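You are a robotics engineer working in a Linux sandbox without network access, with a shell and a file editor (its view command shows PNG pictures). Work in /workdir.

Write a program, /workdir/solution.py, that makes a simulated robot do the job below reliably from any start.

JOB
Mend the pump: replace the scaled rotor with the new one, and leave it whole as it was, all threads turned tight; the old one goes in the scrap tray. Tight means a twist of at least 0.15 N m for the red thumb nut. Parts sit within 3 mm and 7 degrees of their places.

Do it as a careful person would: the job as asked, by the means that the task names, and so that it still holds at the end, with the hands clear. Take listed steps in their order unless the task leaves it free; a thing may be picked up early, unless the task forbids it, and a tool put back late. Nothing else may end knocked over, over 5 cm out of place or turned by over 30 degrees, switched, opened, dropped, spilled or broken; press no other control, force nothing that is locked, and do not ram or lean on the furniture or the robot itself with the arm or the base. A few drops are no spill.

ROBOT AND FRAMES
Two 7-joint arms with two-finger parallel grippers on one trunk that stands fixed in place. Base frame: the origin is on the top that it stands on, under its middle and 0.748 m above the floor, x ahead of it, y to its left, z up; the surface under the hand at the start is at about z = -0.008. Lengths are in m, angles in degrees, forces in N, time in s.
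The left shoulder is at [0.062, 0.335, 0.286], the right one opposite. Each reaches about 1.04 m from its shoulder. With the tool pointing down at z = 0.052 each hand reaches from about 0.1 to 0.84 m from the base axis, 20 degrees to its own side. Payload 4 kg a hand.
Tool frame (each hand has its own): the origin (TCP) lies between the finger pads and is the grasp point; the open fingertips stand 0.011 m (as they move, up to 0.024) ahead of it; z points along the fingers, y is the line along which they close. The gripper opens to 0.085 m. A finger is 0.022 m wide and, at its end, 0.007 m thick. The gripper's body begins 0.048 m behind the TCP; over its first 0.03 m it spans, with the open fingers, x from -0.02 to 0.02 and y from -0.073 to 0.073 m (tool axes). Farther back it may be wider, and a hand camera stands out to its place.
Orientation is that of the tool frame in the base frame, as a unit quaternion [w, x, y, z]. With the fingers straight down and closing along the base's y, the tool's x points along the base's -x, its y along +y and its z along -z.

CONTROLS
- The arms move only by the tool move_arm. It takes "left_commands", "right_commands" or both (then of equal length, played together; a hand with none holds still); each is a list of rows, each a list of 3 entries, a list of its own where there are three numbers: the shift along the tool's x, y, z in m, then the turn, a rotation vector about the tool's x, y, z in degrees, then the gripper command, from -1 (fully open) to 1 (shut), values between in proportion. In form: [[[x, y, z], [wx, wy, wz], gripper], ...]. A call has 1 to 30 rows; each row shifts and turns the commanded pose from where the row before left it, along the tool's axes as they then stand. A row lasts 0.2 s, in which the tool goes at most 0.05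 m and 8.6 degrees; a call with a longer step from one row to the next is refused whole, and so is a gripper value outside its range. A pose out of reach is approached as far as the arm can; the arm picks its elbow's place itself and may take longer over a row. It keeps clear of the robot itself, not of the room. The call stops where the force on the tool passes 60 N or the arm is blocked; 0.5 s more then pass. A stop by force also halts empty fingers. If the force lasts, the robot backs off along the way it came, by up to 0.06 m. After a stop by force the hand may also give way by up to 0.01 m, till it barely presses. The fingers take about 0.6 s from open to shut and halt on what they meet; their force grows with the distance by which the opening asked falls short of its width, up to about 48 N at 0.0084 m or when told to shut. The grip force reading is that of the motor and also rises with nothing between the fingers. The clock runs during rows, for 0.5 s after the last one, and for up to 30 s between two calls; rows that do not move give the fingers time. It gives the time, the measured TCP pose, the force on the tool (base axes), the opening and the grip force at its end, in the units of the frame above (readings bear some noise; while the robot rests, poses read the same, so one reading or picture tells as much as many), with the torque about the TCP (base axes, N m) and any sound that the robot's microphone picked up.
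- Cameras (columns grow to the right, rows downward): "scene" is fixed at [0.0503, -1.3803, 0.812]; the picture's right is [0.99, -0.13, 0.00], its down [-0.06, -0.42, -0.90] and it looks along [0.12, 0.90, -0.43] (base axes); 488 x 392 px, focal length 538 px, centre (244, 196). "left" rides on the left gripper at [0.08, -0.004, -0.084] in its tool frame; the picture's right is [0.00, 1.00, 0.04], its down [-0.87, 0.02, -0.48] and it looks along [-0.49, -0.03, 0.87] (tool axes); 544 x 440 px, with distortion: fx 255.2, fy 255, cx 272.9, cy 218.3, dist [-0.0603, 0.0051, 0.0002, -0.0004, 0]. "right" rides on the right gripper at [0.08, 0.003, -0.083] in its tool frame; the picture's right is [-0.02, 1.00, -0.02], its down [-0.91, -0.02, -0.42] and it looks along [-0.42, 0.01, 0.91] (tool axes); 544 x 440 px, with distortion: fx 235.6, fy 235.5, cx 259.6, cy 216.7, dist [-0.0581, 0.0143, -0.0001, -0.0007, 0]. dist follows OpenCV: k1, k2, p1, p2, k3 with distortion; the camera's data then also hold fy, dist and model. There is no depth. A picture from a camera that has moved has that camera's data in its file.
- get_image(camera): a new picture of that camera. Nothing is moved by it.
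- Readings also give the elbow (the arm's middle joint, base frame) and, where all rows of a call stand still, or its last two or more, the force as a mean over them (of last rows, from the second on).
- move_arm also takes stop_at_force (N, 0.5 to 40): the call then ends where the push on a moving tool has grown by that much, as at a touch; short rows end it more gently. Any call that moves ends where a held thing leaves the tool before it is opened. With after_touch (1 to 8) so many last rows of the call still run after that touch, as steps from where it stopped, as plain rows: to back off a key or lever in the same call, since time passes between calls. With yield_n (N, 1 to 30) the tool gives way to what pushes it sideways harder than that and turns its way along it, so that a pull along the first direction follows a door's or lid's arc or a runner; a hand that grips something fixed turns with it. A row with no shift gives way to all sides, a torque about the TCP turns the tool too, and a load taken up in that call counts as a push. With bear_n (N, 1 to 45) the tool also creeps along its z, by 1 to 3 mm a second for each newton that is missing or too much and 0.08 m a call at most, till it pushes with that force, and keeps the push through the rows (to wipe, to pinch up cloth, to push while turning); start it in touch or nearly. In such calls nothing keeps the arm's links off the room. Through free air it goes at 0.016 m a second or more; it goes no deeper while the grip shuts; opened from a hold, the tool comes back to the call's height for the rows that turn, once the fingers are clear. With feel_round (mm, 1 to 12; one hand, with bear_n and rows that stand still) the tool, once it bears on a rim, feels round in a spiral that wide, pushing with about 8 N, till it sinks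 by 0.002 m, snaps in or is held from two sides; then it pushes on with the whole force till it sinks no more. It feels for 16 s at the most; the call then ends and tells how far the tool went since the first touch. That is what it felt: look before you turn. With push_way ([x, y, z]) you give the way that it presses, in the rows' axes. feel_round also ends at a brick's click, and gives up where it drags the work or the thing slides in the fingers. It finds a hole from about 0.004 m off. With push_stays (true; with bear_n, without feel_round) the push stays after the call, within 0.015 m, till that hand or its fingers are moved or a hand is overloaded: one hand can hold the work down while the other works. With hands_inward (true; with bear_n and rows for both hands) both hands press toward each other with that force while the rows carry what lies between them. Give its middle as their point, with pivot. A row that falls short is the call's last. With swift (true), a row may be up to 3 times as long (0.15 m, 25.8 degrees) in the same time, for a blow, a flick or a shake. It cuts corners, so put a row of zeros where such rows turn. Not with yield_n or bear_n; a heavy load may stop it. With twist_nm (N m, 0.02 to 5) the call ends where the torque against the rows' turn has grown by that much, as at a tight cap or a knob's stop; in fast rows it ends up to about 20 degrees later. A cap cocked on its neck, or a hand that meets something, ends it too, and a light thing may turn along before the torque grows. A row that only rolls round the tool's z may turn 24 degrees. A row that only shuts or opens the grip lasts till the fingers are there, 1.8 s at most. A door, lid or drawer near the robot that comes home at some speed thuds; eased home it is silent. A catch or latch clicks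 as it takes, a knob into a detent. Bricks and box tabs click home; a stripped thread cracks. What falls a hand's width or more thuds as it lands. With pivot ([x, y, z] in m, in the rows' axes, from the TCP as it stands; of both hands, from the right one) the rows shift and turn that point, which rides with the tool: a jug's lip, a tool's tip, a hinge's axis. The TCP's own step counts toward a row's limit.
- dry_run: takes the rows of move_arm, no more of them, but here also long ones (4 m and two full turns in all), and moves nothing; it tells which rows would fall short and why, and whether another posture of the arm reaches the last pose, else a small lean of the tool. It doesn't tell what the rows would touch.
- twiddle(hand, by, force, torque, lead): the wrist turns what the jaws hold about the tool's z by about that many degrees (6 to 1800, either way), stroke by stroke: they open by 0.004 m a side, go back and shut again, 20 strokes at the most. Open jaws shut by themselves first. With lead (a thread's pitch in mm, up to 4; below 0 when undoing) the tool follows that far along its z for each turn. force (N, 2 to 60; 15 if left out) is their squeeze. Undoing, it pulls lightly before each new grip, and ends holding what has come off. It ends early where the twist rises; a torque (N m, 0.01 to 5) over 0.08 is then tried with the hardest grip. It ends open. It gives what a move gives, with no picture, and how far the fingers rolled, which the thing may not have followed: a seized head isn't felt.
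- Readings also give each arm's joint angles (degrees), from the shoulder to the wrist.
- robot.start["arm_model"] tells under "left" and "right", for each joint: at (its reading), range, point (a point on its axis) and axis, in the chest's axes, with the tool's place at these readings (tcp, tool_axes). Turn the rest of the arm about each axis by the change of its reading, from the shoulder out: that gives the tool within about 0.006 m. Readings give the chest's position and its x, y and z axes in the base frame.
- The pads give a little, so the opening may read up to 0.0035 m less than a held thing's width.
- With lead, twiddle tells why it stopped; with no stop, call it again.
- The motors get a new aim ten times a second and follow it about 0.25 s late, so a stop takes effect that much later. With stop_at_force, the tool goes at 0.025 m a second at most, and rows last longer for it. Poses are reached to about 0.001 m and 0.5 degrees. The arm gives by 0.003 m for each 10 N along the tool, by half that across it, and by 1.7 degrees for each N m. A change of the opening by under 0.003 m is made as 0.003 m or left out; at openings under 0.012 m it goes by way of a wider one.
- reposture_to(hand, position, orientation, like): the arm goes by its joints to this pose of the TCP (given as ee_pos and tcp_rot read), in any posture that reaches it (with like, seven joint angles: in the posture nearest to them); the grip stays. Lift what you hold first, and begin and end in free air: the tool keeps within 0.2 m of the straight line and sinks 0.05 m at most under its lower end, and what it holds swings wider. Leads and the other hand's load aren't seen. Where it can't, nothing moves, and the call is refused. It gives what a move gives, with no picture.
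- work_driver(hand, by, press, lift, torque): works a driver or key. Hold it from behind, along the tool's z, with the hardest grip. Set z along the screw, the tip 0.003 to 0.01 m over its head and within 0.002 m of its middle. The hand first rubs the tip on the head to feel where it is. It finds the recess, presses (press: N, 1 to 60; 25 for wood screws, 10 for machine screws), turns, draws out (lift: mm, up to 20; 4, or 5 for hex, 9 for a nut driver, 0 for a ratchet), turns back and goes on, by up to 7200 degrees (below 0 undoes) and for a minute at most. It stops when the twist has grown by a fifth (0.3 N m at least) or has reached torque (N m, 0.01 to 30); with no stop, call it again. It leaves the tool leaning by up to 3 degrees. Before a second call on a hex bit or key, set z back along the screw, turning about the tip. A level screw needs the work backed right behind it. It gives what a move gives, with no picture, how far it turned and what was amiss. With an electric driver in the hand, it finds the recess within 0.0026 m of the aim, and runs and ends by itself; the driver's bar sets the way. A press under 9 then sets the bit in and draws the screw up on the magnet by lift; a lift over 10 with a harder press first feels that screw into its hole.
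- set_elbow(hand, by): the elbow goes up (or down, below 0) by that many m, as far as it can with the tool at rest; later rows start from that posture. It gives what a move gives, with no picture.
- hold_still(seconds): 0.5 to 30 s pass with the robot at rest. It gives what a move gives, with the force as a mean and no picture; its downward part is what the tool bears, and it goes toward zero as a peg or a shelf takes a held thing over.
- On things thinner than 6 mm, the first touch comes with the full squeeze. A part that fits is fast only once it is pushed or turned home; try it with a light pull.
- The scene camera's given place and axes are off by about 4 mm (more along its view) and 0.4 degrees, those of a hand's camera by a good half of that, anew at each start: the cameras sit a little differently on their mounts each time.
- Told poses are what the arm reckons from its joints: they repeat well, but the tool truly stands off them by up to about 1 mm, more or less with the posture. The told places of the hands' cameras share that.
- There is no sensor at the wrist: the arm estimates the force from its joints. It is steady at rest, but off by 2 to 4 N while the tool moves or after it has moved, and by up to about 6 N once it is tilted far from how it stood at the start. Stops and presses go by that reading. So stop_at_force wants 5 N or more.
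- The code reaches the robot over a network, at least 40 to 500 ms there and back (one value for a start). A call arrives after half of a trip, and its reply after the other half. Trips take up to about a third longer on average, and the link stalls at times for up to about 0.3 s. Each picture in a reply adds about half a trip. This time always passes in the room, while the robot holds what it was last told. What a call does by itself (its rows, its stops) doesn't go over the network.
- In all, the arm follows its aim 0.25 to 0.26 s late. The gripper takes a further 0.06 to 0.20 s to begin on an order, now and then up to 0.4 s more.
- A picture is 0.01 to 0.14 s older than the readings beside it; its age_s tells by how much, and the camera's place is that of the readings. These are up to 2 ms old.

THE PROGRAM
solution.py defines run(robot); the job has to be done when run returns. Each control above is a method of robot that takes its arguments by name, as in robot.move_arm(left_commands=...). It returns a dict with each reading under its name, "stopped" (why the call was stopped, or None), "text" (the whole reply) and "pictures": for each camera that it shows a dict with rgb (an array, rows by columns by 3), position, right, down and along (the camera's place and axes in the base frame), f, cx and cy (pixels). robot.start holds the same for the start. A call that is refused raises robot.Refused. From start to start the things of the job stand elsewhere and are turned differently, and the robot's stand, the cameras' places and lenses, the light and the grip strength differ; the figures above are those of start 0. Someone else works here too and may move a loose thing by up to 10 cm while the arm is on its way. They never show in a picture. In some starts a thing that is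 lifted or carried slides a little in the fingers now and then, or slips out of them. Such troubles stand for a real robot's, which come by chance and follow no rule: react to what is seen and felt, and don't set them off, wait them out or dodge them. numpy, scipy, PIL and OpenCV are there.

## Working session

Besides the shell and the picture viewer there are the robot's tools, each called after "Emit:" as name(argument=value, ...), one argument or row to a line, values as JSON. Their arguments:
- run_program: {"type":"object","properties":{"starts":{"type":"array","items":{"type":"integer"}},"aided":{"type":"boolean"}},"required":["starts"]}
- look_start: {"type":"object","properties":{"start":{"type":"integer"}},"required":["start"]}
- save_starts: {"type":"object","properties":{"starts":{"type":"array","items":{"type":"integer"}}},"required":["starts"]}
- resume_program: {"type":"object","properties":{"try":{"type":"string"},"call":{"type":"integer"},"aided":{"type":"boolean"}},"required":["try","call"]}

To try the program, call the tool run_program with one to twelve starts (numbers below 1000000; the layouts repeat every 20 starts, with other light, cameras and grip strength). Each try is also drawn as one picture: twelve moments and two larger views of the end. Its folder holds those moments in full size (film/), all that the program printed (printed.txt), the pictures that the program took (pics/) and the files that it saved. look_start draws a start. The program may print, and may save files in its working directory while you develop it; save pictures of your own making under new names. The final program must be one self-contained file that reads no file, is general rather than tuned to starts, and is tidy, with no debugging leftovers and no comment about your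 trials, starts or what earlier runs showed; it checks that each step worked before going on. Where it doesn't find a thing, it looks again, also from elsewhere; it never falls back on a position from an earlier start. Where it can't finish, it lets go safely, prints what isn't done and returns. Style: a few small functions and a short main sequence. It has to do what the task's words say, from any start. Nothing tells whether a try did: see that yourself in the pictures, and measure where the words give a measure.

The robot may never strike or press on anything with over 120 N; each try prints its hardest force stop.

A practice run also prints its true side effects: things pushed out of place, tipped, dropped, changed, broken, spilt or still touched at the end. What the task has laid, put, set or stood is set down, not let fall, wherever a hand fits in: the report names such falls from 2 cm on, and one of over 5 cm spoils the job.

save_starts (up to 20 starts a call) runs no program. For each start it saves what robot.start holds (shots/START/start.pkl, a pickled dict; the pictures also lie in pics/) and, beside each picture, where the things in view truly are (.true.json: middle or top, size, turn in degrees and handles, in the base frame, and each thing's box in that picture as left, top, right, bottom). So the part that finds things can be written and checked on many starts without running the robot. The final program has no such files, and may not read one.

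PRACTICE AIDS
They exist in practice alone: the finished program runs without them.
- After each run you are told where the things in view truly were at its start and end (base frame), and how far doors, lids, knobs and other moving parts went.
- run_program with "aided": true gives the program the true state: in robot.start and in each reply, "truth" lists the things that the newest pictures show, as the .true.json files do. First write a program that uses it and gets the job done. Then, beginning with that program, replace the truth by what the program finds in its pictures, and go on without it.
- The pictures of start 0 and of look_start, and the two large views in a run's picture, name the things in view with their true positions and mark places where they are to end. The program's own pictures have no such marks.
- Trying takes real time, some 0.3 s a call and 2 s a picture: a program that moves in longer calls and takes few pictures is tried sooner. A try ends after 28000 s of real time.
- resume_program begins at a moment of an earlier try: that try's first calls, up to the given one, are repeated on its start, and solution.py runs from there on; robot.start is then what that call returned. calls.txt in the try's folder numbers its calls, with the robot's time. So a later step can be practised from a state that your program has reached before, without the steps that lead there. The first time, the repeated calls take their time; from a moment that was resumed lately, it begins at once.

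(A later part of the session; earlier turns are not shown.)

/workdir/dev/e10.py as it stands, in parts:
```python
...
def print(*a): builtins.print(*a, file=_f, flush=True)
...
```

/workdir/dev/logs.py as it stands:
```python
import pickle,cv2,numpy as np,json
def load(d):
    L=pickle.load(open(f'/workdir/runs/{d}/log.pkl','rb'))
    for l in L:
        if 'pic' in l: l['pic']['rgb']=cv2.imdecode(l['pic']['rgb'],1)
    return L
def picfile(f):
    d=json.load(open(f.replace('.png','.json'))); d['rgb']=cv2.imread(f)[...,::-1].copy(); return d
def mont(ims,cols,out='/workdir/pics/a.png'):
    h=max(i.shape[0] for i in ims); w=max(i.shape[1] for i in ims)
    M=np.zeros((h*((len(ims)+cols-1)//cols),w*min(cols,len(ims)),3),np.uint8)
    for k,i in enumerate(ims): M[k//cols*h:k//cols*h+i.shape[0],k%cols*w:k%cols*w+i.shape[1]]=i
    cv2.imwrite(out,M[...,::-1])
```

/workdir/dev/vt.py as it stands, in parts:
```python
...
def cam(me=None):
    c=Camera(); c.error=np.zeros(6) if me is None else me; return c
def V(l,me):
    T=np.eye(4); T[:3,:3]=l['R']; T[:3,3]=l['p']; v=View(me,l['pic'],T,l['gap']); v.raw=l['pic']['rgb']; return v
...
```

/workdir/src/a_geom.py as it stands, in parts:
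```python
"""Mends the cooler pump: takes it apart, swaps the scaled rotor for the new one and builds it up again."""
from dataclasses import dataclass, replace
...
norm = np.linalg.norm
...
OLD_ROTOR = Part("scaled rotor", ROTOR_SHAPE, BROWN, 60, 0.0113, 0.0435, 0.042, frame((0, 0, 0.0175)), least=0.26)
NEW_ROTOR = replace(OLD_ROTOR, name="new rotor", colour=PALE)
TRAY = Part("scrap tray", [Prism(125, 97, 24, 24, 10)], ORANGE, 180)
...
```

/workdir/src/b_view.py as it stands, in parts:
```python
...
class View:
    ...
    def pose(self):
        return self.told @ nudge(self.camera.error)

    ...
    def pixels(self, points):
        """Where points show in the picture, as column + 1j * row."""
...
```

```bash
cd /workdir && tr -d '\000' < runs/018_start4/out.txt | grep -v '^    \.' | cut -c1-420 | tr -d "'"
```

```text
left [0.4435, 0.314, 0.616] [0.0799, 0.1921, 0.683] [88.1, 18.5, 130.3, 60.5, -33.9, 103.6, -155.6]
right hand would fall short: row 2 (row 2: the arm would meet the other arm; short by 0.081 m and 0.0 degrees; no clear posture reaches the last pose from here)
-20 0 0 [(2, he other arm, 0.141), (2, he other arm, 0.149)]
-20 -60 0 [(2, he other arm, 0.14), (2, he other arm, 0.15)]
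-20 -120 0 [(2, he other arm, 0.149), (2, he other arm, 0.15)]
-20 120 0 [(2, he other arm, 0.144), (2, he other arm, 0.158)]
-20 0 -15 [(2, "robots body", 0.129), (2, he other arm, 0.14)]
-20 0 -25 [(2, "robots body", 0.127), (2, "robots body", 0.127)]
-20 30 -25 [(2, "robots body", 0.101), (2, he other arm, 0.107)]
-45 0 0 [(2, he other arm, 0.16), (2, he other arm, 0.166)]
-45 -60 0 [(2, he other arm, 0.15), (2, he other arm, 0.168)]
-45 -120 0 [(2, he other arm, 0.16), (2, he other arm, 0.166)]
-45 120 0 [(2, he other arm, 0.156), (2, he other arm, 0.166)]
-45 0 -15 [(2, he other arm, 0.102), (2, he other arm, 0.124)]
-45 0 -25 [(2, "robots body", 0.102), (2, he other arm, 0.102)]
-45 30 -25 [(2, "robots body", 0.1), (2, he other arm, 0.111)]
-80 0 0 [(2, "robots body", 0.154), (2, he other arm, 0.158)]
-80 -60 0 [(2, he other arm, 0.133), (2, he other arm, 0.166)]
-80 -120 0 [(2, "robots body", 0.135), (2, he other arm, 0.165)]
-80 120 0 [(2, he other arm, 0.136), (2, he other arm, 0.154)]
-80 0 -15 [(2, "robots body", 0.124), (2, he other arm, 0.121)]
-80 0 -25 [(2, "robots body", 0.102), (2, he other arm, 0.101)]
-80 30 -25 [(2, "robots body", 0.103), (2, he other arm, 0.1)]
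None
left [0.347, 0.5889, 0.6152] [0.1071, 0.2609, 0.6989] [66.8, 10.6, 132.9, 60.7, -17.8, 97.0, -166.8]
-20 0 0 [(2, he other arm, 0.141), (2, he other arm, 0.152)]
-20 -60 0 [(2, he other arm, 0.141), (2, he other arm, 0.151)]
-20 -120 0 [(2, he other arm, 0.141), (2, he other arm, 0.152)]
-20 120 0 [(2, he other arm, 0.141), (2, he other arm, 0.152)]
-20 0 -15 [(2, "robots body", 0.129), (2, "robots body", 0.129)]
-20 0 -25 [(2, "robots body", 0.127), (2, "robots body", 0.127)]
-20 30 -25 [(2, "robots body", 0.101), (2, he other arm, 0.101)]
-45 0 0 [(2, he other arm, 0.13), (2, he other arm, 0.149)]
-45 -60 0 [(2, he other arm, 0.134), (2, he other arm, 0.149)]
-45 -120 0 [(2, he other arm, 0.135), (2, he other arm, 0.147)]
-45 120 0 [(2, he other arm, 0.124), (2, he other arm, 0.144)]
-45 0 -15 [(2, he other arm, 0.102), (2, he other arm, 0.109)]
-45 0 -25 [(2, "robots body", 0.102), (2, "robots body", 0.102)]
-45 30 -25 [(2, "robots body", 0.1), (2, he other arm, 0.1)]
-80 0 0 [(2, "robots body", 0.154), (2, he other arm, 0.151)]
-80 -60 0 [(2, "robots body", 0.13), (2, "robots body", 0.131)]
-80 -120 0 [(2, "robots body", 0.102), (2, he other arm, 0.123)]
-80 120 0 [(2, "robots body", 0.131), (2, "robots body", 0.131)]
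-80 0 -15 [(2, "robots body", 0.124), (2, he other arm, 0.124)]
-80 0 -25 [(2, "robots body", 0.102), (2, he other arm, 0.104)]
-80 30 -25 [(2, "robots body", 0.103), (2, he other arm, 0.104)]
```

```bash
cd /workdir/dev && cat > t6.py <<'E'
from vt import *
ims=[]
for run,name,t0 in (('015_start7','scaled rotor',250),('015_start8','new rotor',302)):
    L=load(run); n=0
    for l in L:
        t=[t for t in l['truth'] if t['name']==name and t['tilt']>30]
        if l['tag']>t0 and t and n<5:
            v=V(l,cam(l['error'])); c=v.pixels(np.array(t[0]['centre'])); d=norm(v.pose[:3,3]-t[0]['centre']); r=235*.05/d; k=150/r
            im=cv2.warpAffine(v.raw,np.array([[k,0,150-k*c.real],[0,k,150-k*c.imag]]),(300,300),flags=cv2.INTER_CUBIC); cv2.putText(im,str(l['tag']),(3,14),0,.5,(255,255,0)); ims.append(im); n+=1
            if n==1: print(t)
mont(ims,5)
E
OMP_NUM_THREADS=1 python t6.py
```

```text
[{'name': 'scaled rotor', 'centre': [0.187, 0.222, 0.014], 'size': [0.037, 0.037, 0.054], 'yaw': -51.0, 'tilt': 75, 'foot_top_z': [-0.014, 0.043]}]
[{'name': 'new rotor', 'centre': [0.219, 0.134, 0.005], 'size': [0.034, 0.034, 0.05], 'yaw': 22.0, 'tilt': 75, 'foot_top_z': [-0.021, 0.032]}]
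```

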